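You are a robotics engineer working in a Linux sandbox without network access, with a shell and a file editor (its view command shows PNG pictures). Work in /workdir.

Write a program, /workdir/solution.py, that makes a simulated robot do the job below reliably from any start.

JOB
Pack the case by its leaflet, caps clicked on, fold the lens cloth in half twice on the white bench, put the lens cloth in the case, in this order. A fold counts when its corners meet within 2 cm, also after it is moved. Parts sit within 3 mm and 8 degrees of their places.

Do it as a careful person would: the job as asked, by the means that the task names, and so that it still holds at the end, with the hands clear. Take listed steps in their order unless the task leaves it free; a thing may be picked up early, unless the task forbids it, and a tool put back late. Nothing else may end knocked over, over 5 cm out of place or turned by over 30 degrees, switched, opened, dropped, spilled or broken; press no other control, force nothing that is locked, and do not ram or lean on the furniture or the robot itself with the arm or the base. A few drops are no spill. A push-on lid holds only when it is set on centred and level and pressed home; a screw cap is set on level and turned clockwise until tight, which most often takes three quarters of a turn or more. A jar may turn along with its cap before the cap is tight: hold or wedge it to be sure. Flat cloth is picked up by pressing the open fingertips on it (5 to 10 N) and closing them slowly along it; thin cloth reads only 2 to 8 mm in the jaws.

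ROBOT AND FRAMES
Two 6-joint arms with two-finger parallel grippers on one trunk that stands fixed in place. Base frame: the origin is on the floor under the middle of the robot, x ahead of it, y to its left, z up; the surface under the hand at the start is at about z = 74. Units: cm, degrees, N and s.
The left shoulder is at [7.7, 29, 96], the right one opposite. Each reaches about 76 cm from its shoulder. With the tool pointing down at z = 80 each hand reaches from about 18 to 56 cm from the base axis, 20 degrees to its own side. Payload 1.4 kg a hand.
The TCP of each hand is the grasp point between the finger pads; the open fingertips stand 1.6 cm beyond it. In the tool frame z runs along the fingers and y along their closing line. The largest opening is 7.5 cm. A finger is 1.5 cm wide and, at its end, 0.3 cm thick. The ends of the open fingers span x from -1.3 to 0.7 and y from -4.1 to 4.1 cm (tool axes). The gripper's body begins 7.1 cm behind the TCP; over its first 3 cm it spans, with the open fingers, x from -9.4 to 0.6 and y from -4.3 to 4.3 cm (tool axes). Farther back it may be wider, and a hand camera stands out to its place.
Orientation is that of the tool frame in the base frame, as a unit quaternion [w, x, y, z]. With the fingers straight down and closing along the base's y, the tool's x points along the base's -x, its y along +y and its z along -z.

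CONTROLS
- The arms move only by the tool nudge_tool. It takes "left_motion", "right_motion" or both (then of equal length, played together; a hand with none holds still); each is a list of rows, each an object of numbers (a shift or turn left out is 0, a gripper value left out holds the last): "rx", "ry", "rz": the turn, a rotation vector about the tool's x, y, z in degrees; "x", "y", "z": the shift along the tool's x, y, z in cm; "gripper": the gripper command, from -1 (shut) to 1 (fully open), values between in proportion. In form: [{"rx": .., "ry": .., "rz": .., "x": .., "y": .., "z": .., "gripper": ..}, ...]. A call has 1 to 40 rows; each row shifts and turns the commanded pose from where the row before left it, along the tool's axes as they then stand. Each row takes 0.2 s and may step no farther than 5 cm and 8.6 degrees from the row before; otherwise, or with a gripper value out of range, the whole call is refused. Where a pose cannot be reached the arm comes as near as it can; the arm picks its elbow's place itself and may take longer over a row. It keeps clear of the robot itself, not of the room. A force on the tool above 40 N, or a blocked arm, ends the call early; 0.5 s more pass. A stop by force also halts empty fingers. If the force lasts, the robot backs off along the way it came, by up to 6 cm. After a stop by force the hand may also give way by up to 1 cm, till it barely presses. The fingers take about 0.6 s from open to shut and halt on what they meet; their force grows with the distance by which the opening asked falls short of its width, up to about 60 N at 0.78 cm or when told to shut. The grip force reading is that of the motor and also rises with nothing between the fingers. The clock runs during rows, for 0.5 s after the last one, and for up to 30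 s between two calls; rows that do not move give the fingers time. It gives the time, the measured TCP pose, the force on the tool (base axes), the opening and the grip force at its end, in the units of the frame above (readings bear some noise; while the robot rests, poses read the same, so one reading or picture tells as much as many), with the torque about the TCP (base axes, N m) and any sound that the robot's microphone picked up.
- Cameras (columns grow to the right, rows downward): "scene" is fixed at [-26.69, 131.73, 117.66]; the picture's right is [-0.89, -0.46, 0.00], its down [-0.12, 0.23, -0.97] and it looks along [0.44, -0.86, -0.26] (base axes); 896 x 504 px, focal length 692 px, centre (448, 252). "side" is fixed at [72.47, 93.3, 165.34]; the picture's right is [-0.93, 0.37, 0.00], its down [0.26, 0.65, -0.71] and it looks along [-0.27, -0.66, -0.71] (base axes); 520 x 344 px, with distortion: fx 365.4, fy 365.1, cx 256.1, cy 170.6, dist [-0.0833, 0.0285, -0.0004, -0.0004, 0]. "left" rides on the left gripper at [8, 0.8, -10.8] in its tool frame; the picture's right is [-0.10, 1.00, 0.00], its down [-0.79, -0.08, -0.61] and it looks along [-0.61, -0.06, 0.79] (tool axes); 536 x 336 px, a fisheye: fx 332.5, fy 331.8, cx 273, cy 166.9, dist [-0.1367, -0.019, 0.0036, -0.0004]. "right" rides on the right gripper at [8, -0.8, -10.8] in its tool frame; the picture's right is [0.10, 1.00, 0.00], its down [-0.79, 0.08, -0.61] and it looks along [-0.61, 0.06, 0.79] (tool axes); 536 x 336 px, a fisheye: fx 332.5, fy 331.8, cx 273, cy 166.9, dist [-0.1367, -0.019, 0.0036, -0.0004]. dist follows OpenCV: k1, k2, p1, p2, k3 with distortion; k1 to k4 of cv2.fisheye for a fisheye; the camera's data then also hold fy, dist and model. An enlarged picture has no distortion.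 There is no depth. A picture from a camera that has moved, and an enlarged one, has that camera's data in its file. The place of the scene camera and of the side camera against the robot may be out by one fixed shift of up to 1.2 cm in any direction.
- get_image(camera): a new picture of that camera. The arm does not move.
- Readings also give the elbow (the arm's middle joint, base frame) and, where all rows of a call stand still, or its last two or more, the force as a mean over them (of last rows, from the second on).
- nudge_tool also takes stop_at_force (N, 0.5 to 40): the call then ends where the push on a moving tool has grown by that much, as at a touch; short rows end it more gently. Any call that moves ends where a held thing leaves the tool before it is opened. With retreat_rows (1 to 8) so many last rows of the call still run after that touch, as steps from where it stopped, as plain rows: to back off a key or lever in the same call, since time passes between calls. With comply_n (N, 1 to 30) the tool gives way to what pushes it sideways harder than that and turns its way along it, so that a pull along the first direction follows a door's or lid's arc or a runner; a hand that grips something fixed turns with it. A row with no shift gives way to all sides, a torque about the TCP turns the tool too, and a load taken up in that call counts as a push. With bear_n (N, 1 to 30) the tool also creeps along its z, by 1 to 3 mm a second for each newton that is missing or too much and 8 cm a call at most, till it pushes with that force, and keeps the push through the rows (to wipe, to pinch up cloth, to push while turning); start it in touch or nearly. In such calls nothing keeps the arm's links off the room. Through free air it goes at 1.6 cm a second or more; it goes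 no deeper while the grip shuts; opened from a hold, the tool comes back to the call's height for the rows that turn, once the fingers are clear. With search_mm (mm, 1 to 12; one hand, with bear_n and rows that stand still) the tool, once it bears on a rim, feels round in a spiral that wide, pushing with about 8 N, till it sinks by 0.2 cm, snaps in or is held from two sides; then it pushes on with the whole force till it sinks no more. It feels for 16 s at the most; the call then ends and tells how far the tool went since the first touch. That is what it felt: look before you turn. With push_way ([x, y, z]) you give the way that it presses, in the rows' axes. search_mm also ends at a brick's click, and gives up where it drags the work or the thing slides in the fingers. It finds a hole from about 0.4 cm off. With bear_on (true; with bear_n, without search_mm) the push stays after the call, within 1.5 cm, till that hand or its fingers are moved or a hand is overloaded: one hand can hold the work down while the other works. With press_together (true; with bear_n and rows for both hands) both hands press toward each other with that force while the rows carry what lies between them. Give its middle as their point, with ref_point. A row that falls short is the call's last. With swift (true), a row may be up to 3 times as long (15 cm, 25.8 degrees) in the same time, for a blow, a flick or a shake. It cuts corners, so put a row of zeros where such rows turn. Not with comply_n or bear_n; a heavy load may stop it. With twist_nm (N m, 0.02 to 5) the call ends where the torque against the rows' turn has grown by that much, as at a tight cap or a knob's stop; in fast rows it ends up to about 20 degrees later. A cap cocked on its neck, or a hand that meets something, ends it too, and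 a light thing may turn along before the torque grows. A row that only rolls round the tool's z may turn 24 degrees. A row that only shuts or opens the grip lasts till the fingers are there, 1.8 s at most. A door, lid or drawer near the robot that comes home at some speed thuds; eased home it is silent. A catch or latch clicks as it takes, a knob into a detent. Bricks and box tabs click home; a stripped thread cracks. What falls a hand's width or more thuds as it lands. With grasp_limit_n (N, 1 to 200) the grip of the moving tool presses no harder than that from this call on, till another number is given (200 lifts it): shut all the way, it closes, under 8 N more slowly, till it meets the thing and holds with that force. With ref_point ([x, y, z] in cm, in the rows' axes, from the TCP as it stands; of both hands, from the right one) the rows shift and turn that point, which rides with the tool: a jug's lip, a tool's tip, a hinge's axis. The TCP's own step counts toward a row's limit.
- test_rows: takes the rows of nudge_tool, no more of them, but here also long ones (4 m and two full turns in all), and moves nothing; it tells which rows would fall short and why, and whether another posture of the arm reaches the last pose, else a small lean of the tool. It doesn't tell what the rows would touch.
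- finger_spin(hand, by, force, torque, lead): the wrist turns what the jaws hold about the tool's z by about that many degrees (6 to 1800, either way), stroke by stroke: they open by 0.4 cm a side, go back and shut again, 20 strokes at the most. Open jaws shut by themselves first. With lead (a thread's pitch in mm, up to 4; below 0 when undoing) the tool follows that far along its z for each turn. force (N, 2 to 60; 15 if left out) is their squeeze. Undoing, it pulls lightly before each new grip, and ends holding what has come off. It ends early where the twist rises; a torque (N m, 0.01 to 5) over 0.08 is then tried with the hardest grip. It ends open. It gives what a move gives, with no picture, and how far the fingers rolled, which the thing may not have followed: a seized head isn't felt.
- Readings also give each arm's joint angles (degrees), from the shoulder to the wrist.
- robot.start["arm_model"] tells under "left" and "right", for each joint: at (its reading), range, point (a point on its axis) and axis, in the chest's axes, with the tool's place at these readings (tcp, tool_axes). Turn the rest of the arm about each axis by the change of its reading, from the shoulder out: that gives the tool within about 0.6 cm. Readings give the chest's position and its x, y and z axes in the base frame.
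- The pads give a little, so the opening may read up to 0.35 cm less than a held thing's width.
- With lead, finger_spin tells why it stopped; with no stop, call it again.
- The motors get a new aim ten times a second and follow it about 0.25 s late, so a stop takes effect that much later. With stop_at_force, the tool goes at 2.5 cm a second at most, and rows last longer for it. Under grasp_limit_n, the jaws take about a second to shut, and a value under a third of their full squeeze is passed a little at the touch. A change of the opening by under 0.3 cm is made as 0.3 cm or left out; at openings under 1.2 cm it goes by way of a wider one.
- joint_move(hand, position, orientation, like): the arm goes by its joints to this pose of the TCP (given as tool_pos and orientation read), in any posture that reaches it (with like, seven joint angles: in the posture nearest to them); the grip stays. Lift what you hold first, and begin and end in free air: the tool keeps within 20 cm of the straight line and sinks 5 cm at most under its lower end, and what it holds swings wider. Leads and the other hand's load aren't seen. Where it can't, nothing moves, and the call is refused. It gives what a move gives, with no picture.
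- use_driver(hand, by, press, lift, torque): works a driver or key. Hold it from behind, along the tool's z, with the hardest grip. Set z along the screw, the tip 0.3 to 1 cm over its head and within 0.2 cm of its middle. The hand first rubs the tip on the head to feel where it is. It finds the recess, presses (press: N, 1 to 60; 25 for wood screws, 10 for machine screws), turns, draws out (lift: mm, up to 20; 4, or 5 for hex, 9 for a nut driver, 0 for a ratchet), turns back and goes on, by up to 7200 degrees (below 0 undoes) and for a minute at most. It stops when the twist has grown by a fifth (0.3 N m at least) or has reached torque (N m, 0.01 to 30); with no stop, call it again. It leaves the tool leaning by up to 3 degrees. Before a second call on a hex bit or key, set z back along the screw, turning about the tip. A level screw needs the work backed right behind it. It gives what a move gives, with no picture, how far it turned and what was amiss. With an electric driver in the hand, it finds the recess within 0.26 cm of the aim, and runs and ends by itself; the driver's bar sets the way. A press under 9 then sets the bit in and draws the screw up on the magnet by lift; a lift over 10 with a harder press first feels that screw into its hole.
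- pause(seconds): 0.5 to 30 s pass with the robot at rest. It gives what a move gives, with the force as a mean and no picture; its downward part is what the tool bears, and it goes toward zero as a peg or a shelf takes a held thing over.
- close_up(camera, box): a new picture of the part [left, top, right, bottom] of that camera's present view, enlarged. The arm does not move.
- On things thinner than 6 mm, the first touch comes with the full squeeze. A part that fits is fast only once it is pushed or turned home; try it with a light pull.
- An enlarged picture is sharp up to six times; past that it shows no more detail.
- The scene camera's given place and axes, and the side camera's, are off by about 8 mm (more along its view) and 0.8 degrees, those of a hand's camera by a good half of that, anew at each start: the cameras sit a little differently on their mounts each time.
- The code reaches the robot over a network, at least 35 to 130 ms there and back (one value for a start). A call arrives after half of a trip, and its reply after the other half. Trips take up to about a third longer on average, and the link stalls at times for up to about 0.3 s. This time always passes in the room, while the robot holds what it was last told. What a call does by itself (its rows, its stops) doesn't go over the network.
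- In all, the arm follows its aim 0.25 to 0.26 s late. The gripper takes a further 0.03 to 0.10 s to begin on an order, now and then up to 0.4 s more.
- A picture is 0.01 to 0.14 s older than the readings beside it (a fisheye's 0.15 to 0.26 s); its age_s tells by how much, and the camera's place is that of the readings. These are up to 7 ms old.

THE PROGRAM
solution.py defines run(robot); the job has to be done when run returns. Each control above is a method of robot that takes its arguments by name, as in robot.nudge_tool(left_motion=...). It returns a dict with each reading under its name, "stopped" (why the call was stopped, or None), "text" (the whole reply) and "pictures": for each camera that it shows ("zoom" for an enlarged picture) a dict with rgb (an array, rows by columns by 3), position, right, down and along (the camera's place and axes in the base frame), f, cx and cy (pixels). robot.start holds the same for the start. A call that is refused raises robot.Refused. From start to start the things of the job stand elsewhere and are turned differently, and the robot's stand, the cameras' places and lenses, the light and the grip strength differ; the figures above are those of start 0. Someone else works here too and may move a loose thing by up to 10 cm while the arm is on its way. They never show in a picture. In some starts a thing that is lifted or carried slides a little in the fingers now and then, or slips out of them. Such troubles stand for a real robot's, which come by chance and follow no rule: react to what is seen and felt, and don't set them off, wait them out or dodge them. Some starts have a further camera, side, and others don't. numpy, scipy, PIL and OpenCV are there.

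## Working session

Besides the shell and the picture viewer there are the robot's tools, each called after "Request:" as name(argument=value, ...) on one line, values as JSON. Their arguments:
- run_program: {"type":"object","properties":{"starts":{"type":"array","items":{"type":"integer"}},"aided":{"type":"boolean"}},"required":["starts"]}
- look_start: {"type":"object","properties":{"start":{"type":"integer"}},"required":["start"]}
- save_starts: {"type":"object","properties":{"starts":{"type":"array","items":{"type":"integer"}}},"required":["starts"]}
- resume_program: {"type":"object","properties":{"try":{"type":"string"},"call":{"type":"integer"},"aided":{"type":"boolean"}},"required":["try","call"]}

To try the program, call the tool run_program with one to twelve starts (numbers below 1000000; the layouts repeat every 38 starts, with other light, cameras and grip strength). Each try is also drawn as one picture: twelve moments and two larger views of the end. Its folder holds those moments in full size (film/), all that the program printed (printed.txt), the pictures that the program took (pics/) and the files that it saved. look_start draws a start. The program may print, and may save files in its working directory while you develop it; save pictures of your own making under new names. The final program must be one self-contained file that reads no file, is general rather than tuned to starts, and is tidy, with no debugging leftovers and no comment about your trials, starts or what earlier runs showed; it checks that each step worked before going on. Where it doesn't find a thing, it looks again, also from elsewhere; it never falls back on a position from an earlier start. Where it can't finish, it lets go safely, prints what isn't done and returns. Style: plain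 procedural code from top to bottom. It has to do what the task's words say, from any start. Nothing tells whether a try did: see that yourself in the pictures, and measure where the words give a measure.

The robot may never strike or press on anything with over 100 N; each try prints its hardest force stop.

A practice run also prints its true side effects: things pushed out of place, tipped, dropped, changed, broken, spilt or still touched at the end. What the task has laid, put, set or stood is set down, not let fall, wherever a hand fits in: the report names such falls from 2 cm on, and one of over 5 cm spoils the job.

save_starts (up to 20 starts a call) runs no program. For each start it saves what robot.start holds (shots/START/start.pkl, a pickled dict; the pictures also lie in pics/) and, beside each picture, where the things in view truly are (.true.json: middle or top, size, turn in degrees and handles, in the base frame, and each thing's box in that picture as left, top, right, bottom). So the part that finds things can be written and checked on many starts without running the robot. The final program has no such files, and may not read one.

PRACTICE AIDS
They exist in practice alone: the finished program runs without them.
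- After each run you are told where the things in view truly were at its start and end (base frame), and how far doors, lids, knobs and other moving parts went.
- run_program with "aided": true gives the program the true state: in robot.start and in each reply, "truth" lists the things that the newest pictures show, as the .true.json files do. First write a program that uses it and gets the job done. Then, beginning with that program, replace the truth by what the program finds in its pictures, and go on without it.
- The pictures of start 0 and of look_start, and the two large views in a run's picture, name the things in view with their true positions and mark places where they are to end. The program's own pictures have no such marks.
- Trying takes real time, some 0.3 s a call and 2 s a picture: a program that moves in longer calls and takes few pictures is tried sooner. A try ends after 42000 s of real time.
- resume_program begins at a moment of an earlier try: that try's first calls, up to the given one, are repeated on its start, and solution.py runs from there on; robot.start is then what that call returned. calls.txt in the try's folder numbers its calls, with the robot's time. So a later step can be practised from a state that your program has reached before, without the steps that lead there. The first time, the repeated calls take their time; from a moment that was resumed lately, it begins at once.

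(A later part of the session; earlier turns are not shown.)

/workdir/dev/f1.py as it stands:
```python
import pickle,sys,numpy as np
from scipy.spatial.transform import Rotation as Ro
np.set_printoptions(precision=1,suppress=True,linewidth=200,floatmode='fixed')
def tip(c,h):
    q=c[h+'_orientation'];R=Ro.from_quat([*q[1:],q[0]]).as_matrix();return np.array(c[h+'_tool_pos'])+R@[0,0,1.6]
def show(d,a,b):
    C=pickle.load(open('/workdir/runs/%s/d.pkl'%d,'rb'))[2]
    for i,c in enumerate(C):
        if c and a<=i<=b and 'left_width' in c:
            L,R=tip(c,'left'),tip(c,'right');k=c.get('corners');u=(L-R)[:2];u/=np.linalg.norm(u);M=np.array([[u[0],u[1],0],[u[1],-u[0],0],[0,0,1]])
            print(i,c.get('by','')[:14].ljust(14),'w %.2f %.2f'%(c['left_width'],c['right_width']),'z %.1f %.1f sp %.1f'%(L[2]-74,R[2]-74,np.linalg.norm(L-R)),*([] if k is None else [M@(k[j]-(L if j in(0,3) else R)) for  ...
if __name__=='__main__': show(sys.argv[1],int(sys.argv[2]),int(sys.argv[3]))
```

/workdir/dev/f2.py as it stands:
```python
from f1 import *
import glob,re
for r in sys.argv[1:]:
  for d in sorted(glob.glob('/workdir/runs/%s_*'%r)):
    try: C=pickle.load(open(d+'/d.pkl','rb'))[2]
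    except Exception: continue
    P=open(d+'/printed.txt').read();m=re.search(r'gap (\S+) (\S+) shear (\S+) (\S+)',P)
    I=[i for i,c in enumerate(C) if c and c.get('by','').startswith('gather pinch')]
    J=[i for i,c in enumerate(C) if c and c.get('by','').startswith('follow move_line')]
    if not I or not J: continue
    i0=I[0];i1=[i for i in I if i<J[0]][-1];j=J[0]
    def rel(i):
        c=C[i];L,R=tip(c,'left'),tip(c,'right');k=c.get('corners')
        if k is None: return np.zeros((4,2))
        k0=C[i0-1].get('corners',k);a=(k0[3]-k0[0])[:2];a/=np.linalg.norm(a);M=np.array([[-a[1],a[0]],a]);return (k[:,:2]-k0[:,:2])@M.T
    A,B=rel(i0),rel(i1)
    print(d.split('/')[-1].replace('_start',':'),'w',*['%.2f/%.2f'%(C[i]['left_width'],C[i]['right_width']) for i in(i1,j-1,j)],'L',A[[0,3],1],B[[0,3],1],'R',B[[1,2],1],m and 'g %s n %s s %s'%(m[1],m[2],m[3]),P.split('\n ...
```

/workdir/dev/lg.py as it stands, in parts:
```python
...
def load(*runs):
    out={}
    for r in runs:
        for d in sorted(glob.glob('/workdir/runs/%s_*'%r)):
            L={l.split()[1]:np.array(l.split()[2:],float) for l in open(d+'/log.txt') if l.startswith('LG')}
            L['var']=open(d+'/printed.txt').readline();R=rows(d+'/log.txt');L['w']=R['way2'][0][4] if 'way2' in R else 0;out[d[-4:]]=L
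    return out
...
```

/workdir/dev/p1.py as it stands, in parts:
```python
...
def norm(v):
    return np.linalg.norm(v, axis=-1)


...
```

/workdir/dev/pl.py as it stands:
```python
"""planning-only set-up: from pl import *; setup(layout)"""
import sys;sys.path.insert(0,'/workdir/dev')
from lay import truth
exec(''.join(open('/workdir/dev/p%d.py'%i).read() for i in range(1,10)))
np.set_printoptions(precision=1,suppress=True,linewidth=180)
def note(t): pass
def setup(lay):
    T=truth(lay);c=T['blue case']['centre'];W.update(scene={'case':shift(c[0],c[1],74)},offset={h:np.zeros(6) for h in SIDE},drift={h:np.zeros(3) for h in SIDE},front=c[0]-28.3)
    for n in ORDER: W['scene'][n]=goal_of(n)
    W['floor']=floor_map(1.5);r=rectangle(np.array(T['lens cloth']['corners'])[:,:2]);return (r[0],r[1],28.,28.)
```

```bash
cd /workdir; ls runs/116_start4070; head -30 runs/116_start4070/log.txt | cut -c1-200; cd dev; python3 f2.py 115 114 113 112 | cut -c1-130
```

```text
calls.txt
d.pkl
film
film.png
log.txt
pics
printed.txt
solution.py
z00_l0.png
z01_s0.png
z02_l5.png
z03_s5.png
STAGE PACKED call 34 57.4 140 None
cost reach the cloth with both hands -0.6
aim near (array([46.06, 25.81]), 89.42705535888672, 28.118568420410156, 27.916078567504883) [46.06 25.81] 89.42705535888672 23.75
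STAGE FLAT call 38 78.6 160 (array([46.06, 25.81]), 89.42705535888672, 28.118568420410156, 27.916078567504883)
cost lay down the folded cloth 0.6
cost look at the cloth 0.7
aim right [60.73 11.45] [32.17 12.84] -0.21918563945413588
cost look at the cloth 0.5
aim left [60.01 38.63] [32.25 40.11] 0.7971435460181914
fold [45.56 13.89] 10 [ 0. 35.  0.] [ 0. 15.  0.]
LAY 0 base 0.53 0.2 0.48 0.33 0.0 0.4 0.44 0.06 0.33 0.94 0.1 0.0 0.66 0.29 0.61 -0.01 0.1 0.0 0 25 15 0 25 30 0.21 0.21
LAY 1 swing0 0.64 0.2 0.48 0.43 -0.1 0.2 0.51 0.05 0.79 0.83 0.1 0.0 0.6 0.5 0.64 0.19 0.1 0.0 0 25 15 0 25 30 0.21 0.21
115:3944 w 0.00/0.16 0.00/0.16 0.00/0.16 L [-0.7 -0.9] [-1.1 -1.4] R [ 2.3 -2.0] None 
115:4020 w 0.00/0.16 0.00/0.16 0.00/0.16 L [-0.5 -0.7] [-0.7 -1.2] R [ 1.9 -2.1] None 
114:3766 w 0.00/0.18 0.00/0.18 0.00/0.18 L [0.0 0.0] [0.2 0.1] R [ 0.7 -0.5] None 
114:3811 w 0.20/0.00 0.20/0.00 0.20/0.00 L [ 1.4 -1.8] [ 1.6 -1.9] R [ 1.6 -0.2] None 
113:3686 w 0.19/0.15 0.19/0.15 0.19/0.15 L [ 1.3 -1.4] [ 1.6 -1.8] R [ 2.2 -1.6] g 0.8 n -0.3 s 0.0 
113:3689 w 0.18/0.18 0.18/0.18 0.18/0.18 L [ 1.7 -1.9] [ 1.8 -1.9] R [ 2.2 -2.0] g -0.6 n -2.4 s 1.0 
113:3690 w 0.16/0.30 0.16/0.22 0.16/0.22 L [ 1.2 -1.7] [ 1.2 -2.0] R [ 2.8 -2.3] g 0.6 n -1.2 s -0.3 
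113:3692 w 0.16/0.16 0.16/0.16 0.16/0.16 L [ 1.4 -1.3] [ 1.3 -2.1] R [ 2.6 -1.6] g 1.4 n -0.3 s 0.2 
113:3695 w 0.20/0.16 0.20/0.16 0.20/0.16 L [ 1.2 -1.6] [ 1.6 -2.2] R [ 1.8 -2.0] g 0.5 n -0.2 s -0.1 
113:3697 w 0.18/0.17 0.18/0.17 0.18/0.17 L [ 1.3 -1.5] [ 1.6 -1.9] R [ 1.1 -2.3] g 0.4 n -0.0 s -0.4 
113:3705 w 0.18/0.16 0.18/0.16 0.18/0.16 L [ 1.1 -1.7] [ 1.7 -2.1] R [ 1.7 -1.9] g 0.9 n -0.1 s 0.0 
113:3710 w 0.16/0.16 0.16/0.16 0.16/0.16 L [ 1.3 -1.5] [ 1.5 -2.4] R [ 2.2 -1.9] g -0.7 n 0.0 s -0.5 
113:3714 w 0.17/0.20 0.17/0.20 0.17/0.20 L [ 1.4 -1.4] [ 1.7 -1.8] R [ 1.5 -1.7] g 0.4 n 0.0 s -0.3 
113:3716 w 0.18/0.18 0.18/0.18 0.18/0.18 L [ 1.4 -1.4] [ 1.6 -1.7] R [ 1.7 -2.1] g 0.9 n -0.2 s 0.0 
113:3717 w 0.18/0.18 0.18/0.18 0.18/0.18 L [ 1.4 -1.6] [ 1.4 -1.7] R [ 1.2 -2.0] g -0.2 n -0.1 s -0.7 
113:3719 w 0.16/0.22 0.16/0.22 0.16/0.22 L [ 1.5 -1.5] [ 1.8 -1.7] R [ 1.9 -1.9] g 0.1 n -0.2 s -0.3 
112:3500 w 0.20/0.18 0.20/0.18 0.20/0.18 L [ 1.2 -1.5] [ 1.3 -2.2] R [ 1.7 -1.7] g 0.3 n 0.1 s -0.6 
112:3507 w 0.19/0.16 0.19/0.16 0.19/0.16 L [ 1.2 -1.7] [ 1.6 -2.0] R [ 1.3 -2.1] g 0.8 n -0.1 s -0.2 
112:3526 w 0.22/0.18 0.22/0.18 0.22/0.18 L [ 1.4 -1.5] [ 1.8 -1.9] R [ 2.1 -1.6] g 0.4 n -0.3 s -0.0 
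112:3538 w 0.19/0.16 0.19/0.16 0.19/0.16 L [ 1.1 -1.5] [ 1.2 -2.1] R [ 1.2 -1.7] g 0.6 n 0.0 s -0.5 
112:3545 w 0.16/0.16 0.16/0.16 0.16/0.16 L [ 1.3 -1.6] [ 1.6 -2.1] R [ 1.3 -2.0] g 0.1 n 0.2 s -0.7 
112:3564 w 0.20/0.17 0.20/0.17 0.20/0.17 L [ 1.1 -1.6] [ 1.4 -2.2] R [ 1.9 -1.7] g 0.4 n -0.2 s -0.1 
112:3576 w 0.19/0.19 0.19/0.19 0.19/0.19 L [ 1.1 -1.6] [ 1.1 -2.2] R [ 1.4 -1.6] g 0.0 n -0.1 s -0.7 
112:3583 w 0.16/0.18 0.16/0.18 0.16/0.18 L [ 1.4 -1.5] [ 1.8 -1.6] R [ 1.4 -1.8] g 0.3 n 0.1 s -0.6 
112:3602 w 0.18/0.18 0.18/0.18 0.18/0.18 L [ 1.3 -1.7] [ 1.6 -1.9] R [ 1.8 -1.7] g 0.9 n -0.3 s 0.0 
112:3614 w 0.17/0.22 0.17/0.22 0.17/0.22 L [ 1.5 -1.5] [ 1.7 -1.4] R [ 1.3 -1.8] g 1.4 n 0.0 s -0.6 
112:3621 w 0.18/0.19 0.18/0.19 0.18/0.19 L [ 1.4 -1.2] [ 1.6 -1.7] R [ 1.2 -2.0] g 0.2 n 0.1 s -0.5 
112:3640 w 0.15/0.21 0.15/0.21 0.15/0.21 L [ 1.2 -1.5] [ 1.6 -2.0] R [ 1.7 -1.6] g -0.0 n -0.4 s -0.4 
```

```bash
cd /workdir; for d in runs/116_* runs/115_*; do grep -h "^LAY" $d/log.txt | awk -v d=${d:5:3}${d: -4} '{print d,$2,$3,"sgn",$(NF-13),$(NF-12),$(NF-11),$(NF-10),"w",$(NF-1),$NF}'; done | sort -k3,3 | column -c 200; tail -40 runs/116_start4070/solution.py | cut -c1-250
```

```text
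_move_line=move_line
def fold_first(piece):
    middle, line, width, length = piece
    goal, goal_line = plan_strip(piece)
    W['floor'] = floor_map(.8)
    leans, downs = {}, {}
    park('left')
    for hand, (place, yaw, fence) in line_ends(middle, line, width - 2 * INSET).items():
        leans[hand] = upright_lean(hand, place, yaw, fence)
        if hand=='left' and LP: leans[hand]=np.array([0,LP,0.])
        downs[hand] = aim_between(hand, leaning(np.r_[place, BENCH], yaw + SKEW, leans[hand])[0], piece)
    downs['left']=shift(*-DI*direction(line))@downs['left']
    note(('fold', goal, goal_line, *leans.values()))
    for hand in downs: land(hand, downs[hand], 4.2, 8)
    pinch(list(downs),4.2);lift(SIDE,1.5)
    left, right = fingertips('left'), fingertips('right')
    span = norm(left - right) - .3
    lift(SIDE, 2)
    move_line((left + right) / 2 + [0, 0, 15.5], bearing(left - right), span, leans)
    R=np.random.default_rng(START)
    for i,name in enumerate(NAMES_):
        try: tr=lay({**B,**VS[name]},goal,goal_line,span,leans)
        except Trouble as t: log('LAYFAIL',name,t)
        log('LAY',i,name,*np.ravel(tr[:2]+tr[-1:]),*lean_of('left',goal_line),*lean_of('right',goal_line),opening('left'),opening('right'))
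        if i==len(NAMES_)-1: break
        move_line2(way_points(goal,goal_line,np.array([(7,11)]))[0,0],goal_line+4,span,leans)
        move_line2(way_points(goal,goal_line,np.array([(14,16)]))[0,0],goal_line+10,span,leans)
        if min(map(opening,SIDE))<.06: break
    print('laid',i+1,round(time.time()-T0));unpinch(SIDE,3.5)
    raise SystemExit
ROUNDS=2
_run9=run
def run(robot):
    try: _run9(robot)
    except SystemExit: pass

NAMES_=['base','swing0'];DI=0;LP=0

S=starts(49)
VAR={s:(dict(DI=-.45),dict(DI=-.8))[i//3%2] for i,s in enumerate(S)}bash: column: command not found
```

```bash
cd /workdir; for d in runs/116_* runs/115_*; do echo ${d:5:3}:${d: -4} $(head -1 $d/printed.txt) $(grep -h "^LAY 0" $d/log.txt | awk '{print "sgn",$(NF-13),$(NF-12),$(NF-11),$(NF-10),"w",$(NF-1),$NF}'); done; cd dev; python3 f1.py 116_start4070 44 60 | cut -c1-140
```

```text
116:4070 {'DI': -0.45} sgn 0.66 0.29 0.61 -0.01 w 0.21 0.21
116:4077 {'DI': -0.45} sgn 0.05 0.82 0.1 -0.03 w 0.14 0.17
116:4096 {'DI': -0.45} sgn 0.03 0.41 0.13 -0.25 w 0.15 0.16
116:4108 {'DI': -0.8} sgn 0.59 0.09 0.53 -0.12 w 0.22 0.17
116:4115 {'DI': -0.8} sgn 0.37 0.72 0.26 0.12 w 0.14 0.17
116:4134 {'DI': -0.8} sgn 0.19 -0.06 0.41 -0.35 w 0.15 0.15
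116:4146 {'DI': -0.45} sgn 0.32 0.65 0.2 -0.04 w 0.16 0.19
116:4153 {'DI': -0.45} sgn 0.45 0.37 0.41 -0.04 w 0.17 0.17
116:4172 {'DI': -0.45} sgn 0.29 0.22 0.38 -0.13 w 0.14 0.17
116:4184 {'DI': -0.8} sgn 0.46 0.28 0.41 -0.03 w 0.15 0.17
116:4191 {'DI': -0.8} sgn 0.28 0.75 0.26 0.12 w 0.16 0.19
116:4210 {'DI': -0.8} sgn 0.5 0.01 0.5 -0.09 w 0.14 0.17
115:3880 {'DI': 1.6} sgn 1.35 1.25 1.21 0.26 w 0.17 0.17
115:3887 {'DI': 1.6} sgn -0.07 6.43 -0.8 0.06 w 0.15 0.19
115:3906 {'DI': 1.6} sgn 1.23 -1.11 1.24 -0.38 w 0.22 0.18
115:3918 {'DI': 0.6, 'LP': 35} sgn 0.1 1.2 0.1 0.0 w 0.18 0.18
115:3925 {'DI': 0.6, 'LP': 35} sgn -0.03 1.55 -0.19 0.05 w 0.16 0.16
115:3944 {'DI': 0.6, 'LP': 35}
115:3956 {'DI': 1.6} sgn 0.2 0.9 0.3 -0.1 w 0.19 0.15
115:3963 {'DI': 1.6} sgn 0.15 2.35 -0.03 -0.1 w 0.2 0.18
115:3982 {'DI': 1.6} sgn 1.45 -2.52 1.7 -0.28 w 0.21 0.17
115:3994 {'DI': 0.6, 'LP': 35} sgn 0.87 -0.31 0.82 0.1 w 0.2 0.2
115:4001 {'DI': 0.6, 'LP': 35} sgn -0.07 1.39 -0.03 -0.09 w 0.2 0.17
115:4020 {'DI': 0.6, 'LP': 35}
```

```bash
cd /workdir/dev; python3 f2.py 08[0-9] 09[0-9] 10[0-9] 110 112 113 117 > /tmp/f2.txt 2>&1; wc -l /tmp/f2.txt; python3 - <<'E'
import re
for l in open('/tmp/f2.txt'):
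    m=re.search(r'w (\S+)/(\S+) (\S+)/(\S+) .*g (\S+) n (\S+) s (\S+)',l)
    if not m: continue
    a,b,c,d,g,n,s=map(float,m.groups())
    if max(a,b)>.26 or min(c,d)<.135 or abs(n)>.9 or abs(s+.3)>1 or abs(g-.3)>1.5: print(l.strip()[:130])
E
```

```text
136 /tmp/f2.txt
100:2208 w 0.46/0.19 0.15/0.19 0.15/0.19 L [ 1.2 -2.0] [ 2.4 -2.8] R [ 1.4 -1.6] g 0.7 n -0.1 s -0.9
100:2215 w 0.18/0.12 0.18/0.10 0.18/0.10 L [ 1.4 -1.5] [ 1.5 -1.8] R [ 1.2 -0.8] g 1.3 n 0.9 s -0.7
102:2538 w 0.16/0.21 0.16/0.21 0.16/0.21 L [ 1.5 -1.4] [ 1.6 -1.7] R [ 2.4 -5.7] g -0.0 n -1.7 s -0.1
104:2664 w 0.66/0.24 0.15/0.18 0.15/0.18 L [ 1.8 -0.6] [ 2.7 -1.0] R [ 1.5 -1.5] g -2.1 n -0.1 s -1.5
104:2740 w 0.17/0.19 0.17/0.19 0.17/0.19 L [ 1.6 -1.6] [ 2.2 -2.1] R [ 1.5 -1.7] g -2.1 n 0.1 s -2.1
104:2778 w 0.38/0.19 0.15/0.19 0.15/0.19 L [ 1.1 -1.7] [ 1.5 -2.7] R [ 1.0 -2.0] g 1.1 n 0.1 s -0.8
106:2852 w 0.16/0.18 0.16/0.18 0.16/0.18 L [ 1.5 -1.4] [ 2.0 -1.4] R [ 1.7 -3.8] g -0.1 n 1.5 s -1.4
107:2968 w 0.21/0.17 0.21/0.17 0.21/0.17 L [ 0.9 -1.6] [ 1.1 -2.1] R [ 2.0 -2.6] g 0.7 n 1.7 s -1.8
108:3070 w 0.17/0.20 0.17/0.20 0.17/0.17 L [ 1.0 -1.5] [ 1.0 -1.9] R [ 1.5 -5.2] g -0.1 n 3.3 s -2.8
108:3089 w 0.19/0.19 0.16/0.19 0.19/0.19 L [ 1.1 -1.7] [ 1.5 -1.7] R [ 1.5 -1.6] g -0.2 n 0.6 s -1.5
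110:3421 w 0.16/0.18 0.14/0.18 0.14/0.18 L [-1.0 -1.4] [-0.4 -1.8] R [ 1.6 -1.5] g 3.7 n -0.4 s 1.1
113:3689 w 0.18/0.18 0.18/0.18 0.18/0.18 L [ 1.7 -1.9] [ 1.8 -1.9] R [ 2.2 -2.0] g -0.6 n -2.4 s 1.0
113:3690 w 0.16/0.30 0.16/0.22 0.16/0.22 L [ 1.2 -1.7] [ 1.2 -2.0] R [ 2.8 -2.3] g 0.6 n -1.2 s -0.3
117:4222 w 0.47/0.17 0.12/0.17 0.12/0.17 L [ 1.4 -1.5] [ 2.7 -2.1] R [ 1.4 -1.9] g -1.3 n -0.1 s -1.9
117:4234 w 0.47/0.16 0.12/0.16 0.12/0.16 L [ 1.4 -1.7] [ 2.3 -2.3] R [ 0.7 -2.1] g -0.6 n -0.0 s -1.6
```

```bash
cd /workdir/dev; cat > f3.py <<'E'
from f1 import *
for d in sys.argv[1:]:
    d=d.replace(':','_start');C=pickle.load(open('/workdir/runs/%s/d.pkl'%d,'rb'))[2]
    I=[i for i,c in enumerate(C) if c and c.get('by','').startswith('gather pinch')];j=[i for i,c in enumerate(C) if c and c.get('by','').startswith('follow move_line')][0]
    k0=C[I[0]-1]['corners'];a=(k0[3]-k0[0])[:2];a/=np.linalg.norm(a);M=np.array([[-a[1],a[0]],a]);o=k0.mean(0)[:2];print(d,'L',int(d[-4:])%38)
    for i in range(I[0]-1,j):
        c=C[i]
        if c and 'corners' in c and not(c['by'].startswith('press pinch')): print(' ',c['by'][:8],'w %.2f %.2f'%(c['left_width'],c['right_width']),'tips',*[np.r_[M@(tip(c,h)[:2]-o),tip(c,h)[2]-74] for h in('left','right')],'c',*[M@(c['corners'][n]-k0[n])[:2] for n in(0,3,1,2)],str(c['stopped'] or '')[:30])
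E
python3 f3.py 102:2538 106:2852 108:3070 107:2968 113:3689 108:3089 104:2740 117:4227
```

```text
102_start2538 L 30
  press be w 3.99 4.24 tips [13.0 -0.5  0.0] [-13.9  -0.7   0.4] c [0.0 0.0] [0.0 0.0] [0.0 0.0] [0.0 0.0] 
  gather p w 1.29 1.30 tips [13.0 -0.4 -0.0] [-13.8  -0.8   0.4] c [-0.1  1.5] [-0.1 -1.4] [-0.2  1.2] [-0.2 -2.0] 
  gather p w 0.16 0.21 tips [13.0 -0.3  0.1] [-13.5  -0.7   0.6] c [-0.5  1.6] [-1.2 -1.7] [-0.5  2.4] [-1.0 -5.7] 
  follow g w 0.16 0.21 tips [13.0 -0.4  1.6] [-13.2  -0.9   1.7] c [-0.3  1.7] [-1.2 -1.8] [-0.3  2.1] [-0.9 -5.7] 
  follow g w 0.16 0.21 tips [13.0 -0.5  3.6] [-13.2  -1.0   3.3] c [-0.0  2.5] [-0.7 -2.7] [-0.2  2.7] [-0.6 -5.3] 
106_start2852 L 2
  press be w 4.14 3.98 tips [13.1  0.0  0.0] [-11.4  -0.2   0.7] c [0.0 0.0] [0.0 0.0] [0.0 0.0] [0.0 0.0] 
  gather p w 1.29 1.29 tips [13.0  0.0  0.0] [-11.4  -0.1   0.7] c [0.0 1.5] [-0.0 -1.4] [-0.1  1.6] [-0.0 -1.5] 
  gather p w 0.16 0.18 tips [13.0  0.0  0.0] [-11.2   0.0   0.9] c [0.1 2.0] [-0.9 -1.4] [0.1 1.7] [-0.8 -3.8] 
  follow g w 0.16 0.18 tips [13.0 -0.2  1.6] [-11.1   0.2   2.5] c [0.1 1.7] [-0.8 -1.7] [0.0 2.0] [-0.7 -3.8] 
  follow g w 0.16 0.18 tips [13.0 -0.4  3.8] [-11.0   0.4   4.5] c [-0.1  2.4] [-0.2 -3.0] [-0.1  2.9] [-0.2 -3.5] 
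108_start3070 L 30
  press be w 3.98 4.25 tips [12.9 -0.7 -0.0] [-12.6   0.3   0.9] c [0.0 0.0] [0.0 0.0] [0.0 0.0] [0.0 0.0] 
  gather p w 1.39 1.22 tips [12.9 -0.9 -0.0] [-12.6   0.1   0.8] c [-0.0  1.0] [-0.2 -1.5] [0.0 1.3] [-0.3 -1.9] 
  gather p w 0.17 0.20 tips [12.8 -0.8  0.1] [-12.4   0.2   1.1] c [-0.1  1.0] [-1.3 -1.9] [-0.1  1.5] [-1.1 -5.2] 
  follow g w 0.17 0.20 tips [12.7 -0.9  1.7] [-12.6  -0.7   2.0] c [0.4 1.0] [-1.3 -2.3] [0.4 0.6] [-1.3 -4.7] 
  follow g w 0.17 0.20 tips [12.7 -1.0  3.8] [-12.8  -1.1   3.7] c [0.8 1.5] [-1.0 -3.4] [0.7 0.5] [-1.0 -4.6] 
107_start2968 L 4
  press be w 4.23 3.99 tips [13.3 -0.4  0.3] [-10.9   0.0   1.5] c [0.0 0.0] [0.0 0.0] [0.0 0.0] [0.0 0.0] 
  gather p w 1.40 1.23 tips [13.3 -0.6  0.2] [-10.9  -0.1   1.5] c [-0.2  0.9] [-0.1 -1.6] [-0.1  1.5] [-0.1 -1.7] 
  gather p w 0.21 0.17 tips [13.3 -0.6  0.3] [-10.7   0.1   1.8] c [-0.2  1.1] [-0.3 -2.1] [-0.2  2.0] [-0.4 -2.6] 
  follow g w 0.21 0.17 tips [13.3 -0.7  1.7] [-10.7   0.1   2.7] c [0.1 1.0] [-0.4 -2.4] [0.0 1.1] [-0.4 -2.7] 
  follow g w 0.21 0.17 tips [13.3 -0.8  3.4] [-10.7   0.2   4.0] c [0.4 1.3] [-0.1 -3.4] [0.2 1.0] [-0.1 -2.7] 
113_start3689 L 3
  press be w 4.00 4.14 tips [13.7  0.1  0.1] [-13.6   0.0   0.1] c [0.0 0.0] [0.0 0.0] [0.0 0.0] [0.0 0.0] 
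  gather p w 1.33 1.22 tips [13.5 -0.1  0.1] [-13.5  -0.2   0.1] c [-0.4  1.7] [ 0.3 -1.9] [-0.4  1.3] [ 0.3 -1.5] 
  gather p w 0.18 0.18 tips [13.5  0.0  0.2] [-13.1  -0.1   0.2] c [-1.0  1.8] [ 0.2 -1.9] [-1.1  2.2] [ 0.2 -2.0] 
  follow g w 0.18 0.18 tips [13.5 -0.1  1.6] [-13.0  -0.1   1.5] c [-0.8  2.0] [ 0.3 -2.3] [-0.8  2.1] [ 0.2 -2.2] 
  follow g w 0.18 0.18 tips [13.5 -0.2  3.6] [-12.9  -0.3   3.1] c [-0.6  2.7] [ 0.4 -3.0] [-0.7  2.5] [ 0.3 -2.7] 
108_start3089 L 11
  press be w 4.22 3.97 tips [12.4 -0.2  0.1] [-12.3  -0.6   0.7] c [0.0 0.0] [0.0 0.0] [0.0 0.0] [0.0 0.0] 
  gather p w 1.28 1.34 tips [12.4 -0.5  0.1] [-12.3  -0.5   0.8] c [0.1 1.1] [-0.1 -1.7] [0.1 1.5] [-0.2 -1.4] 
  gather p w 0.19 0.19 tips [12.5 -0.5  0.2] [-12.1  -0.5   1.0] c [0.3 1.5] [-0.2 -1.7] [0.3 1.5] [-0.2 -1.6] 
  follow g w 0.16 0.19 tips [12.4 -0.9  1.2] [-12.3  -0.6   1.9] c [0.1 1.2] [-0.2 -2.1] [0.1 1.2] [-0.2 -1.7] 
  follow g w 0.16 0.19 tips [12.3 -1.3  2.8] [-12.3  -0.6   3.4] c [0.0 1.2] [-0.2 -2.9] [-0.0  1.4] [-0.1 -2.2] 
104_start2740 L 4
  press be w 4.20 4.28 tips [12.9 -0.7  0.2] [-11.3  -0.3   1.5] c [0.0 0.0] [0.0 0.0] [0.0 0.0] [0.0 0.0] 
  gather p w 1.34 1.36 tips [12.9 -0.8  0.2] [-11.3  -0.7   1.4] c [0.3 1.6] [ 0.1 -1.6] [0.2 1.0] [ 0.2 -1.3] 
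  gather p w 0.17 0.19 tips [12.9 -0.7  0.4] [-11.1  -0.6   1.8] c [0.5 2.2] [ 0.3 -2.1] [0.5 1.5] [ 0.3 -1.7] 
  follow g w 0.17 0.19 tips [12.8 -1.0  1.4] [-11.1  -0.8   3.0] c [0.5 2.1] [-0.4 -1.6] [0.3 1.2] [-0.3 -2.0] 
  follow g w 0.17 0.19 tips [12.8 -1.4  2.9] [-11.3  -0.9   4.7] c [0.3 2.2] [-0.7 -2.0] [0.2 1.6] [-0.6 -2.7] 
117_start4227 L 9
  press be w 4.20 4.20 tips [13.3 -0.4  0.1] [-13.5   0.1   0.4] c [0.0 0.0] [0.0 0.0] [0.0 0.0] [0.0 0.0] 
  gather p w 1.32 1.44 tips [13.4 -0.5  0.0] [-13.3   0.0   0.4] c [0.1 1.2] [ 0.1 -1.5] [0.1 1.2] [ 0.0 -1.4] 
  gather p w 0.16 0.16 tips [13.4 -0.3  0.2] [-13.2   0.0   0.6] c [-0.0  1.4] [ 0.2 -2.1] [-0.1  1.8] [ 0.2 -1.7] 
  follow g w 0.16 0.16 tips [13.4 -0.5  1.4] [-13.2  -0.1   1.4] c [-0.0  1.4] [ 0.3 -2.3] [-0.0  1.5] [ 0.3 -1.7] 
  follow g w 0.16 0.16 tips [13.4 -0.7  3.1] [-13.3  -0.2   2.7] c [-0.1  1.6] [ 0.4 -3.2] [-0.1  1.8] [ 0.4 -2.3] 
```

```bash
cd /workdir; for r in $(ls runs | sed 's/_.*//' | sort -u); do f=$(ls -d runs/${r}_* | head -1)/solution.py; [ -f $f ] && grep -h -E "squeeze'\]" $f | grep -v -E "W.update\(|grasp_limit|MOVED|SQUEEZE\[" | sed "s/^ *//" | grep -o -E "W\['squeeze'\][^;]{0,60}" | sort -u | sed "s/^/$r /"; done | awk '{r=$1; $1=""; a[$0]=a[$0]" "r} END{for(k in a) print k, "::", substr(a[k],1,50)}' | sort; grep -n -A32 "^def send" dev/p3.py
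```

```text
 W['squeeze'].update(dict.fromkeys(SIDE,200)) ::  093
 W['squeeze'].update(dict.fromkeys(ends, 200)) ::  087 088 089 090
 W['squeeze'].update(dict.fromkeys(hands, 200)) ::  056 057 058 059 060 061 062 063 064 065 066 067 0
 W['squeeze'].update(dict.fromkeys(hands, OPT['squeeze'] if np.any(sweep) ::  068
 W['squeeze'].update(dict.fromkeys(hands,200)) ::  063 064 065 093
 W['squeeze'].update(dict.fromkeys(hands,6)) ::  093
 W['squeeze'][h]=200 ::  033 078
 W['squeeze'][hand] < 200 and -1.5 < opening(hand) - 2 * HOLD[name][0] < ::  079 080 081 082 083 084 085 086 087 088 089 090 0
 W['squeeze'][hand] < 200: ::  079 080 081 082 083 084 085 086 087 088 089 090 0
 W['squeeze'][hand] = 200 ::  017 018 019 020 021 022 023 024 025 026 027 028 0
 W['squeeze'][hand] = 35 ::  020 021 022 023 024 025 026 027 028 029 030 031 0
 W['squeeze'][hand] = HOLD[name][2] ::  017 018 019 020 021 022 023 024 025 026 027 028 0
 W['squeeze'][hand]=200 ::  033 034 035 036 037 038 039 040 041 042 043 044 0
29:def send(angles, widths=None, **how):
30-    """Commands each hand through its list of joint angles; tells whether all rows ran."""
31-    poses, grips = {hand: [W['command'][hand]] for hand in angles}, []
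32-    for i, row in enumerate(zip(*angles.values())):
33-        ways = paths_to({hand: way[-1] for hand, way in poses.items()},
34-                        {hand: forward(hand, q) for hand, q in zip(angles, row)}, 4.9, 8.4)
35-        for hand, way in ways.items():
36-            poses[hand] += way
37-        grips += [{} if widths is None else {'gripper': float(min(2 * widths[i] / FULL_OPEN - 1, 1))}] * len(way)
38-    for i in range(0, len(grips), 40):
39-        rows = {hand + '_motion': [dict(zip(('x', 'y', 'z', 'rx', 'ry', 'rz'), map(float, between(A, B))), **grip)
40-                                   for A, B, grip in zip(way[i:], way[i + 1:], grips[i:i + 40])]
41-                for hand, way in poses.items()}
42-        reply = call('nudge_tool', **rows, **how, grasp_limit_n=max(W['squeeze'][hand] for hand in angles))
43-        for hand, way in poses.items():
44-            W['command'][hand] = way[:i + 41][-1]
45-            if read_joints(hand)[2] < 16:       # an elbow that is past straight doesn't come back by itself
46-                anchor(hand, W['command'][hand])
47-            elif reply['stopped'] or how or 'out of reach' in reply['text'] or hand in W['adrift']:
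48-                anchor(hand, read_pose(hand))
49-        if reply['stopped']:
50-            for hand in SIDE.keys() - poses:        # a stop also cancels the command of a hand at rest
51-                anchor(hand, W['command'][hand])
52-            return False
53-    return True
54-
55-
56-def learn_sag(hand, before):
57-    """Updates the middle of each joint's dead band from a move in free air that began at these angles."""
58-    q, sag = read_joints(hand), W['sag'][hand]
59-    lag = joints_for(hand, W['command'][hand]) - q
60-    found = np.where(abs(q - before) > .12, lag - SLACK * np.sign(q - before), np.clip(sag, lag - SLACK, lag + SLACK))
61-    W['sag'][hand] = np.clip(sag + .3 * (found - sag), -1.5, 1.5)
```

```bash
cd /workdir; f=$(ls -d runs/093_* | head -1); grep -n -B8 -A14 "fromkeys(hands,6)" $f/solution.py | cut -c1-220; for d in runs/093_* runs/068_*; do echo ${d:5} $(cat $d/printed.txt | tr '\n' ' ' | cut -c1-200); done; cd dev; python3 stg.py 093 068 | cut -c1-200
```

```text
2353-    r=tc();c=np.zeros((4,3)) if r is None else np.c_[(r[:,:2]-FR['o'])@np.c_[FR['u'],[-FR['u'][1],FR['u'][0]]],r[:,2]-74]
2354-    log('  ',tag,*['| %.2f %.1f %.1f'%(fingertips(h)@way+opening(h)/2-stays[h],np.degrees(tool_now(h)[2,1]*np.sign(tool_now(h)[:3,1]@way)),opening(h)) for h in SIDE],c[:,0].round(1),c[1:3,2].round(1))
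2355-
2356-def closing(kind,width,force):
2357-    hands=list(SIDE);W['squeeze'].update(dict.fromkeys(hands,200));ws=list(np.arange(width,1.25,-.35))
2358-    if kind=='A': return set_all_fingers(hands,ws+[0,0])
2359-    if kind=='D': return set_all_fingers(hands,ws+[1.05,.7,.36,.02])
2360-    ok=set_all_fingers(hands,ws)
2361:    if kind in 'BE': W['squeeze'].update(dict.fromkeys(hands,6))
2362-    if kind in 'CE':
2363-        for h in hands: press(h,TIP,1.5)
2364-    return set_all_fingers(hands,[0,0]) and ok
2365-def fold_first(piece):
2366-    middle,line,width,length=piece;downs={};park('left');rng=np.random.default_rng(START);ax=direction(line+np.array([-90,0]))
2367-    for hand,(place,yaw,fence) in line_ends(middle,line,width-2*INSET).items():
2368-        downs[hand]=aim_between(hand,leaning(np.r_[place,BENCH],yaw,upright_lean(hand,place,yaw,fence))[0],piece)
2369-    def cs(): r=tc();return np.zeros((4,2)) if r is None else r[:,:2]
2370-    c0=cs();I={'left':[0,3],'right':[1,2]}
2371-    for k in range(2 if MOCK else 15):
2372-        kind='ABCDE'[(k+START)%5];c=cs();at={}
2373-        for h in SIDE:
2374-            at[h]=shift(*(c-c0)[I[h]].mean(0)+[rng.uniform(-2.5,1),-SIDE[h]*rng.uniform(0,.8)]@ax)@downs[h];land(h,at[h],4.2,8)
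2375-        a=cs();ok=closing(kind,4.2,8);b=cs();w1=[opening(h) for h in SIDE];g=[W['reply'][h+'_gripper_force'] for h in SIDE]
093_start1037 CRASH y", line 2159, in run packet = fold_cloth() File "solution.py", line 2130, in fold_cloth piece = fold_first(piece) File "solution.py", line 2385, in fold_first raise KeyError Key
093_start1087 CRASH y", line 2159, in run packet = fold_cloth() File "solution.py", line 2130, in fold_cloth piece = fold_first(piece) File "solution.py", line 2385, in fold_first raise KeyError Key
093_start1125 CRASH y", line 2159, in run packet = fold_cloth() File "solution.py", line 2130, in fold_cloth piece = fold_first(piece) File "solution.py", line 2385, in fold_first raise KeyError Key
093_start1144 CRASH y", line 2159, in run packet = fold_cloth() File "solution.py", line 2130, in fold_cloth piece = fold_first(piece) File "solution.py", line 2385, in fold_first raise KeyError Key
093_start1163 CRASH y", line 2159, in run packet = fold_cloth() File "solution.py", line 2130, in fold_cloth piece = fold_first(piece) File "solution.py", line 2385, in fold_first raise KeyError Key
093_start1182 CRASH y", line 2159, in run packet = fold_cloth() File "solution.py", line 2130, in fold_cloth piece = fold_first(piece) File "solution.py", line 2385, in fold_first raise KeyError Key
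093_start1189 CRASH y", line 2159, in run packet = fold_cloth() File "solution.py", line 2130, in fold_cloth piece = fold_first(piece) File "solution.py", line 2385, in fold_first raise KeyError Key
093_start1201 CRASH y", line 2159, in run packet = fold_cloth() File "solution.py", line 2130, in fold_cloth piece = fold_first(piece) File "solution.py", line 2385, in fold_first raise KeyError Key
093_start1220 CRASH y", line 2159, in run packet = fold_cloth() File "solution.py", line 2130, in fold_cloth piece = fold_first(piece) File "solution.py", line 2385, in fold_first raise KeyError Key
093_start1227 CRASH y", line 2159, in run packet = fold_cloth() File "solution.py", line 2130, in fold_cloth piece = fold_first(piece) File "solution.py", line 2385, in fold_first raise KeyError Key
068_start42 FAILED rouble('the cloth slipped from the fingers') <run_path>.Trouble: the cloth slipped from the fingers
068_start43 fold 1 gap -2.1 -0.0 shear -1.4 -1.4 FAILED raise Trouble('there is no way to ' + what) <run_path>.Trouble: there is no way to fold the strip
068_start49 fold 1 gap -1.7 -0.0 shear -1.4 -1.5 rel2 u [ 3.5 0.5 -6. 2.1] v [ 2.9 3.6 -10.8 4.3] max 17.2
068_start52 fold 1 gap -2.6 -0.1 shear -1.6 -1.7 rel2 u [ 1.1 -0.6 -0.3 -0.2] v [-1.9 0.4 0.7 0.8] max 3.2
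068_start61 fold 1 gap -2.6 -0.3 shear -1.8 -1.7 rel2 u [ 1.1 0.3 -0.5 -0.9] v [-1.2 -0.4 0.3 1.3] max 3.2
068_start68 fold 1 gap -2.3 -0.1 shear -1.9 -2.1 rel2 u [ 2.3 -1.5 -1.7 0.9] v [-2.3 1. 1.1 0.1] max 5.5
093:1037
093:1087
093:1125
093:1144
093:1163
093:1182
093:1189
093:1201
093:1220
093:1227
068:42
068:43 |st +1.4 -2.1 n -.0
068:49 |st +1.4 -1.8 n -.0 |sh +.8 -1.6 z 0.3 0.1 w 0.68 0.86 |wa +1.2 -1.4 |rel 03 +1.4 -1.3 12 +6.5 +14.4 P -5.5 -7.2 z 0.7 1.9 = 17.2
068:52 |st +1.7 -2.6 n -.1 |sh +1.5 -2.4 z 1.4 0.1 w 0.20 0.43 |wa +1.6 -2.4 |rel 03 +1.4 -2.7 12 -.2 -.4 P -.9 +1.1 z 0.2 1.3 = 3.2
068:61 |st +1.8 -2.5 n -.3 |sh +1.9 -2.7 z 2.8 0.1 w 0.29 0.97 |wa +2.1 -2.5 |rel 03 +2.1 -2.5 12 +.7 -.6 P -.2 -.0 z 0.3 0.9 = 3.2
068:68 |st +1.9 -2.3 n -.1 |sh +1.8 -2.2 z 1.3 0.1 w 0.23 0.43 |wa +1.9 -1.8 |rel 03 +1.4 -2.4 12 +.2 -.1 P -3.2 +2.1 z 0.2 1.7 = 5.5
```

```bash
cd /workdir; f=$(ls -d runs/093_* | head -1); sed -n 2375,2386p $f/solution.py | cut -c1-260; cat runs/093_*/log.txt | grep -E "^(P|T)?[A-Z]* ?[0-9]* ?[CE] " | head -50 | cut -c1-150; cat dev/pa.py dev/pk.py | head -30
```

```text
        a=cs();ok=closing(kind,4.2,8);b=cs();w1=[opening(h) for h in SIDE];g=[W['reply'][h+'_gripper_force'] for h in SIDE]
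        for h in SIDE: press(h,TIP,0)
        w2=[opening(h) for h in SIDE];low={h:tool_now(h) for h in SIDE};lift(SIDE,1)
        W['squeeze'].update(dict.fromkeys(SIDE,200));set_all_fingers(SIDE,[0,0]);e=cs();w3=[opening(h) for h in SIDE]
        for i,h in enumerate(SIDE): log('P',kind,h,int(ok),'%.1f'%norm(a[I[h][0]]-a[I[h][1]]),*((b-a)[I[h]]@ax[0]).round(1),*((e-a)[I[h]]@ax[0]).round(1),w1[i],w2[i],w3[i],g[i])
        glide_all(low)
        for h in SIDE: press(h,TIP,6)
        set_all_fingers(SIDE,np.arange(1.3,6.3,.7))
        for h in SIDE: press(h,TIP,0)
        lift(SIDE,2.5)
    raise KeyError
STAGE PACKED call 34 59.8 167 None
STAGE FLAT call 42 98.5 194 (array([50.92, 21.18]), 77.9432373046875, 28.040687561035156, 28.755155563354492)
P C left 1 28.5 1.6 -2.0 1.6 -2.2 0.22 0.22 0.22 9.8
P C right 1 28.0 1.0 -2.4 0.8 -2.6 0.22 0.22 0.22 9.8
P E left 1 28.1 1.4 -1.8 1.4 -1.9 0.22 0.22 0.16 7.0
P E right 1 24.5 0.0 -1.6 0.1 -1.6 0.47 0.43 0.14 7.4
P C left 1 26.0 1.1 -2.1 0.9 -2.4 0.18 0.18 0.18 53.0
P C right 1 22.0 1.0 0.3 0.9 0.3 0.14 0.14 0.14 52.8
P E left 1 23.1 0.6 0.5 0.6 0.5 0.22 0.22 0.16 7.2
P E right 1 22.8 1.9 -0.4 1.7 -0.4 0.25 0.25 0.2 8.5
P C left 1 25.3 0.8 -2.4 0.8 -2.7 0.16 0.16 0.16 53.1
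P C right 1 21.8 1.5 0.4 1.3 0.6 0.22 0.22 0.22 9.6
P E left 1 23.3 -0.2 -1.5 -0.2 -1.8 0.16 0.16 0.16 26.8
P E right 1 21.4 0.0 -1.3 -0.1 -1.2 0.32 0.32 0.23 9.3
STAGE PACKED call 34 65.8 168 None
STAGE FLAT call 39 98.7 190 (array([49.66, 27.3 ]), 73.40189361572266, 28.187759399414062, 28.125560760498047)
P C left 1 28.2 1.9 -1.6 1.8 -1.6 0.19 0.19 0.19 53.9
P C right 1 28.1 1.7 -1.6 1.6 -1.5 0.15 0.15 0.15 53.9
P E left 1 28.1 4.6 -4.0 4.4 -4.3 0.19 0.19 0.19 30.2
P E right 1 26.1 1.6 0.1 1.7 0.2 0.19 0.19 0.19 29.6
P C left 1 20.3 -0.0 -1.8 -0.0 -1.8 0.23 0.23 0.23 11.5
P C right 1 24.7 -0.3 -0.3 0.3 -0.5 0.19 0.19 0.19 54.2
P E left 1 21.7 -0.0 -0.6 -0.0 -0.7 0.38 0.23 0.19 4.3
P E right 1 22.5 -0.2 -0.0 -0.2 -0.2 0.23 0.23 0.15 7.5
P C left 1 22.4 0.1 -2.5 0.0 -2.5 0.15 0.15 0.15 53.8
P C right 1 23.4 -0.1 -1.7 -0.0 -2.0 0.19 0.19 0.19 54.0
P E left 1 22.4 0.0 -1.3 0.0 -1.3 0.42 0.23 0.15 3.3
P E right 1 22.0 0.0 0.0 0.0 0.1 0.23 0.23 0.15 4.2
STAGE PACKED call 34 63.6 175 None
STAGE FLAT call 40 91.4 195 (array([49.42, 27.16]), 73.40189361572266, 27.830690383911133, 29.049335479736328)
P C left 1 27.5 1.2 -1.6 1.1 -1.6 0.15 0.15 0.15 54.0
P C right 1 27.8 0.5 -2.7 0.5 -2.7 0.15 0.15 0.15 53.9
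P E left 1 20.2 -1.1 0.3 -1.1 0.3 0.19 0.19 0.19 5.8
P E right 1 25.2 1.4 -1.4 1.0 -1.3 0.23 0.23 0.19 6.3
P C left 1 20.5 -1.3 0.7 -1.3 0.7 0.0 0.0 0.0 41.6
P C right 1 23.9 1.7 -0.6 2.1 -0.7 0.15 0.15 0.15 53.7
P E left 1 23.2 -0.2 -2.4 -0.5 -2.4 0.27 0.27 0.19 9.7
P E right 1 22.3 0.5 0.3 1.0 -0.3 1.29 0.23 0.23 2.5
P C left 1 21.7 -0.8 0.2 -0.8 0.1 0.0 0.0 0.0 41.4
P C right 1 24.2 2.4 -2.5 2.1 -2.4 0.19 0.19 0.19 54.7
P E left 1 23.2 -0.2 -1.6 -0.2 -1.6 0.27 0.27 0.27 6.8
P E right 1 19.9 0.0 0.7 0.0 0.8 0.0 0.0 0.0 28.1
STAGE PACKED call 34 61.4 164 None
STAGE FLAT call 40 89.4 185 (array([46.2 , 25.92]), 87.34931182861328, 27.937129974365234, 28.25160789489746)
P E left 1 28.4 2.7 -1.4 3.1 -3.4 0.38 0.23 0.15 3.7
P E right 1 28.1 1.6 -4.5 1.4 -3.9 0.23 0.23 0.15 8.1
P C left 1 18.9 1.3 -1.3 1.8 -1.0 0.27 0.27 0.27 56.9
P C right 1 19.4 1.8 0.2 1.6 0.2 0.19 0.19 0.19 57.1
P E left 1 15.3 1.0 0.7 0.9 0.4 0.3 0.3 0.3 7.7
P E right 1 19.4 1.1 -1.8 0.6 -2.6 0.87 0.84 0.27 6.8
import sys,glob,numpy as np,collections
R=collections.defaultdict(list)
for f in sorted(glob.glob('../runs/%s_*/log.txt'%sys.argv[1])):
    k=0
    for l in open(f):
        p=l.split()
        if 'P' in p[:3]:
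            i=p.index('P');p=p[i:]
            R[p[1]].append([k//2,p[2]=='left']+[float(x) for x in p[3:]]);k+=1
for kind in sorted(R):
    a=np.array(R[kind]);print(kind,len(a))
    for nm,m in(('len>27',a[:,3]>27),('25-27',(a[:,3]<=27)&(a[:,3]>25)),('<25',a[:,3]<=25)):
        b=a[m]
        if len(b)==0: continue
        d0,d1,e0,e1,w1,w2,w3=b[:,4:11].T
        asym=(e0+e1)
        print('  ',nm,len(b),'stop',int((b[:,2]==0).sum()),'jam',int((w1>.28).sum()),'lost',int((w3<.08).sum()),'suck',int((np.maximum(abs(e0),abs(e1))>2.9).sum()),'asym mean %.2f sd %.2f'%(asym[w3>.08].mean(),asym[w3>.08].std()),'e0 %.2f e1 %.2f'%(np.median(e0),np.median(e1)))
from pl import *
import pl,pickle
out={}
for lay in range(int(sys.argv[1]),38,2):
    p=setup(lay);G=[];pl.slide=lambda p,g,l:G.append((g,l));bring_near(p);c=W['scene']['case'][:2,3]
    if G: p=(*G[0],28.,28.)
    goal,gl=plan_strip(p);W['floor']=floor_map(.8);s=(goal+4.7*direction(gl+90),gl+90,14.,28.)
    pull=min(PULLS,key=lambda q:flip_costs(s[0][None],*s[1:],q)[0]);ax=direction(s[1]+np.array([-90,0]))
    m=spots(s,1,1)+[-pull,2.4]@ax-[7,7]@ax;out[lay]=(m,s[1],14.,14.);print(lay,c.round(),m,m-c,s[1],pull,flush=True)
pickle.dump(out,open('pk%s.pkl'%sys.argv[1],'wb'))
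```

```bash
cd /workdir/dev; cat last.py; python3 last.py 117; python3 -c "
import cv2;print(cv2.imread('/workdir/v/a.png').shape)"
```

```text
import cv2,glob,sys,numpy as np
d,a,b=sys.argv[1],int(sys.argv[2]),int(sys.argv[3])
F=sorted(glob.glob('/workdir/runs/%s/pics/*.png'%d),key=lambda f:int(f.split('/')[-1].split('_')[0]))[a:b or None]
I=[]
for f in F:
    im=cv2.resize(cv2.imread(f),(320,200),interpolation=cv2.INTER_AREA);cv2.putText(im,f.split('/')[-1][:-4],(2,14),0,.5,(0,0,255),1);I.append(im)
I+=[I[0]*0]*(-len(I)%5)
cv2.imwrite('/workdir/v/a.png',np.vstack([np.hstack(I[i:i+5]) for i in range(0,len(I),5)]))
(520, 1560, 3)Traceback (most recent call last):
  File "/workdir/dev/last.py", line 2, in <module>
    d,a,b=sys.argv[1],int(sys.argv[2]),int(sys.argv[3])
                          ~~~~~~~~^^^
IndexError: list index out of range
```

View /workdir/v/a.png

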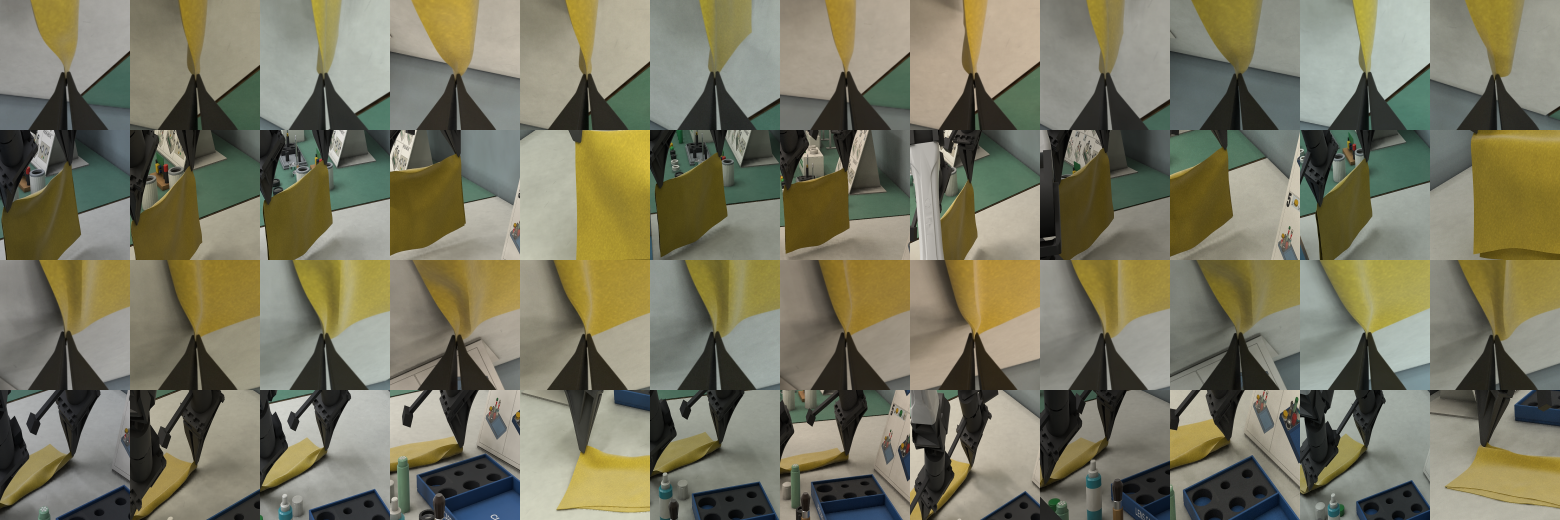

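```bash
cd /workdir/dev; cat > pk2.py <<'E'
import cv2,glob,sys,numpy as np
I=[]
for d in sorted(glob.glob('/workdir/runs/%s_*'%sys.argv[1])):
    F=sorted(glob.glob(d+'/pics/*t.png'),key=lambda f:int(f.split('/')[-1].split('_')[0]))[::-1]
    for f in F:
        im=cv2.imread(f);h=cv2.cvtColor(im,cv2.COLOR_BGR2HSV);m=(h[...,0]>17)&(h[...,0]<35)&(h[...,1]>120)
        n,l,st,c=cv2.connectedComponentsWithStats(m.astype(np.uint8))
        if n>1 and st[1:,4].max()>1500: break
    x,y,w,hh,_=st[1+st[1:,4].argmax()];r=max(w,hh)*.56
    o=cv2.warpAffine(im,np.array([[150/r,0,150-150/r*(x+w/2)],[0,150/r,150-150/r*(y+hh/2)]]),(300,300),flags=cv2.INTER_CUBIC);cv2.putText(o,d[-4:],(2,14),0,.5,(0,0,255),1);I.append(o)
I+=[I[0]*0]*(-len(I)%4)
cv2.imwrite('/workdir/v/a.png',np.vstack([np.hstack(I[i:i+4]) for i in range(0,len(I),4)]))
E
python3 pk2.py 117
```

```text
(no output)
```

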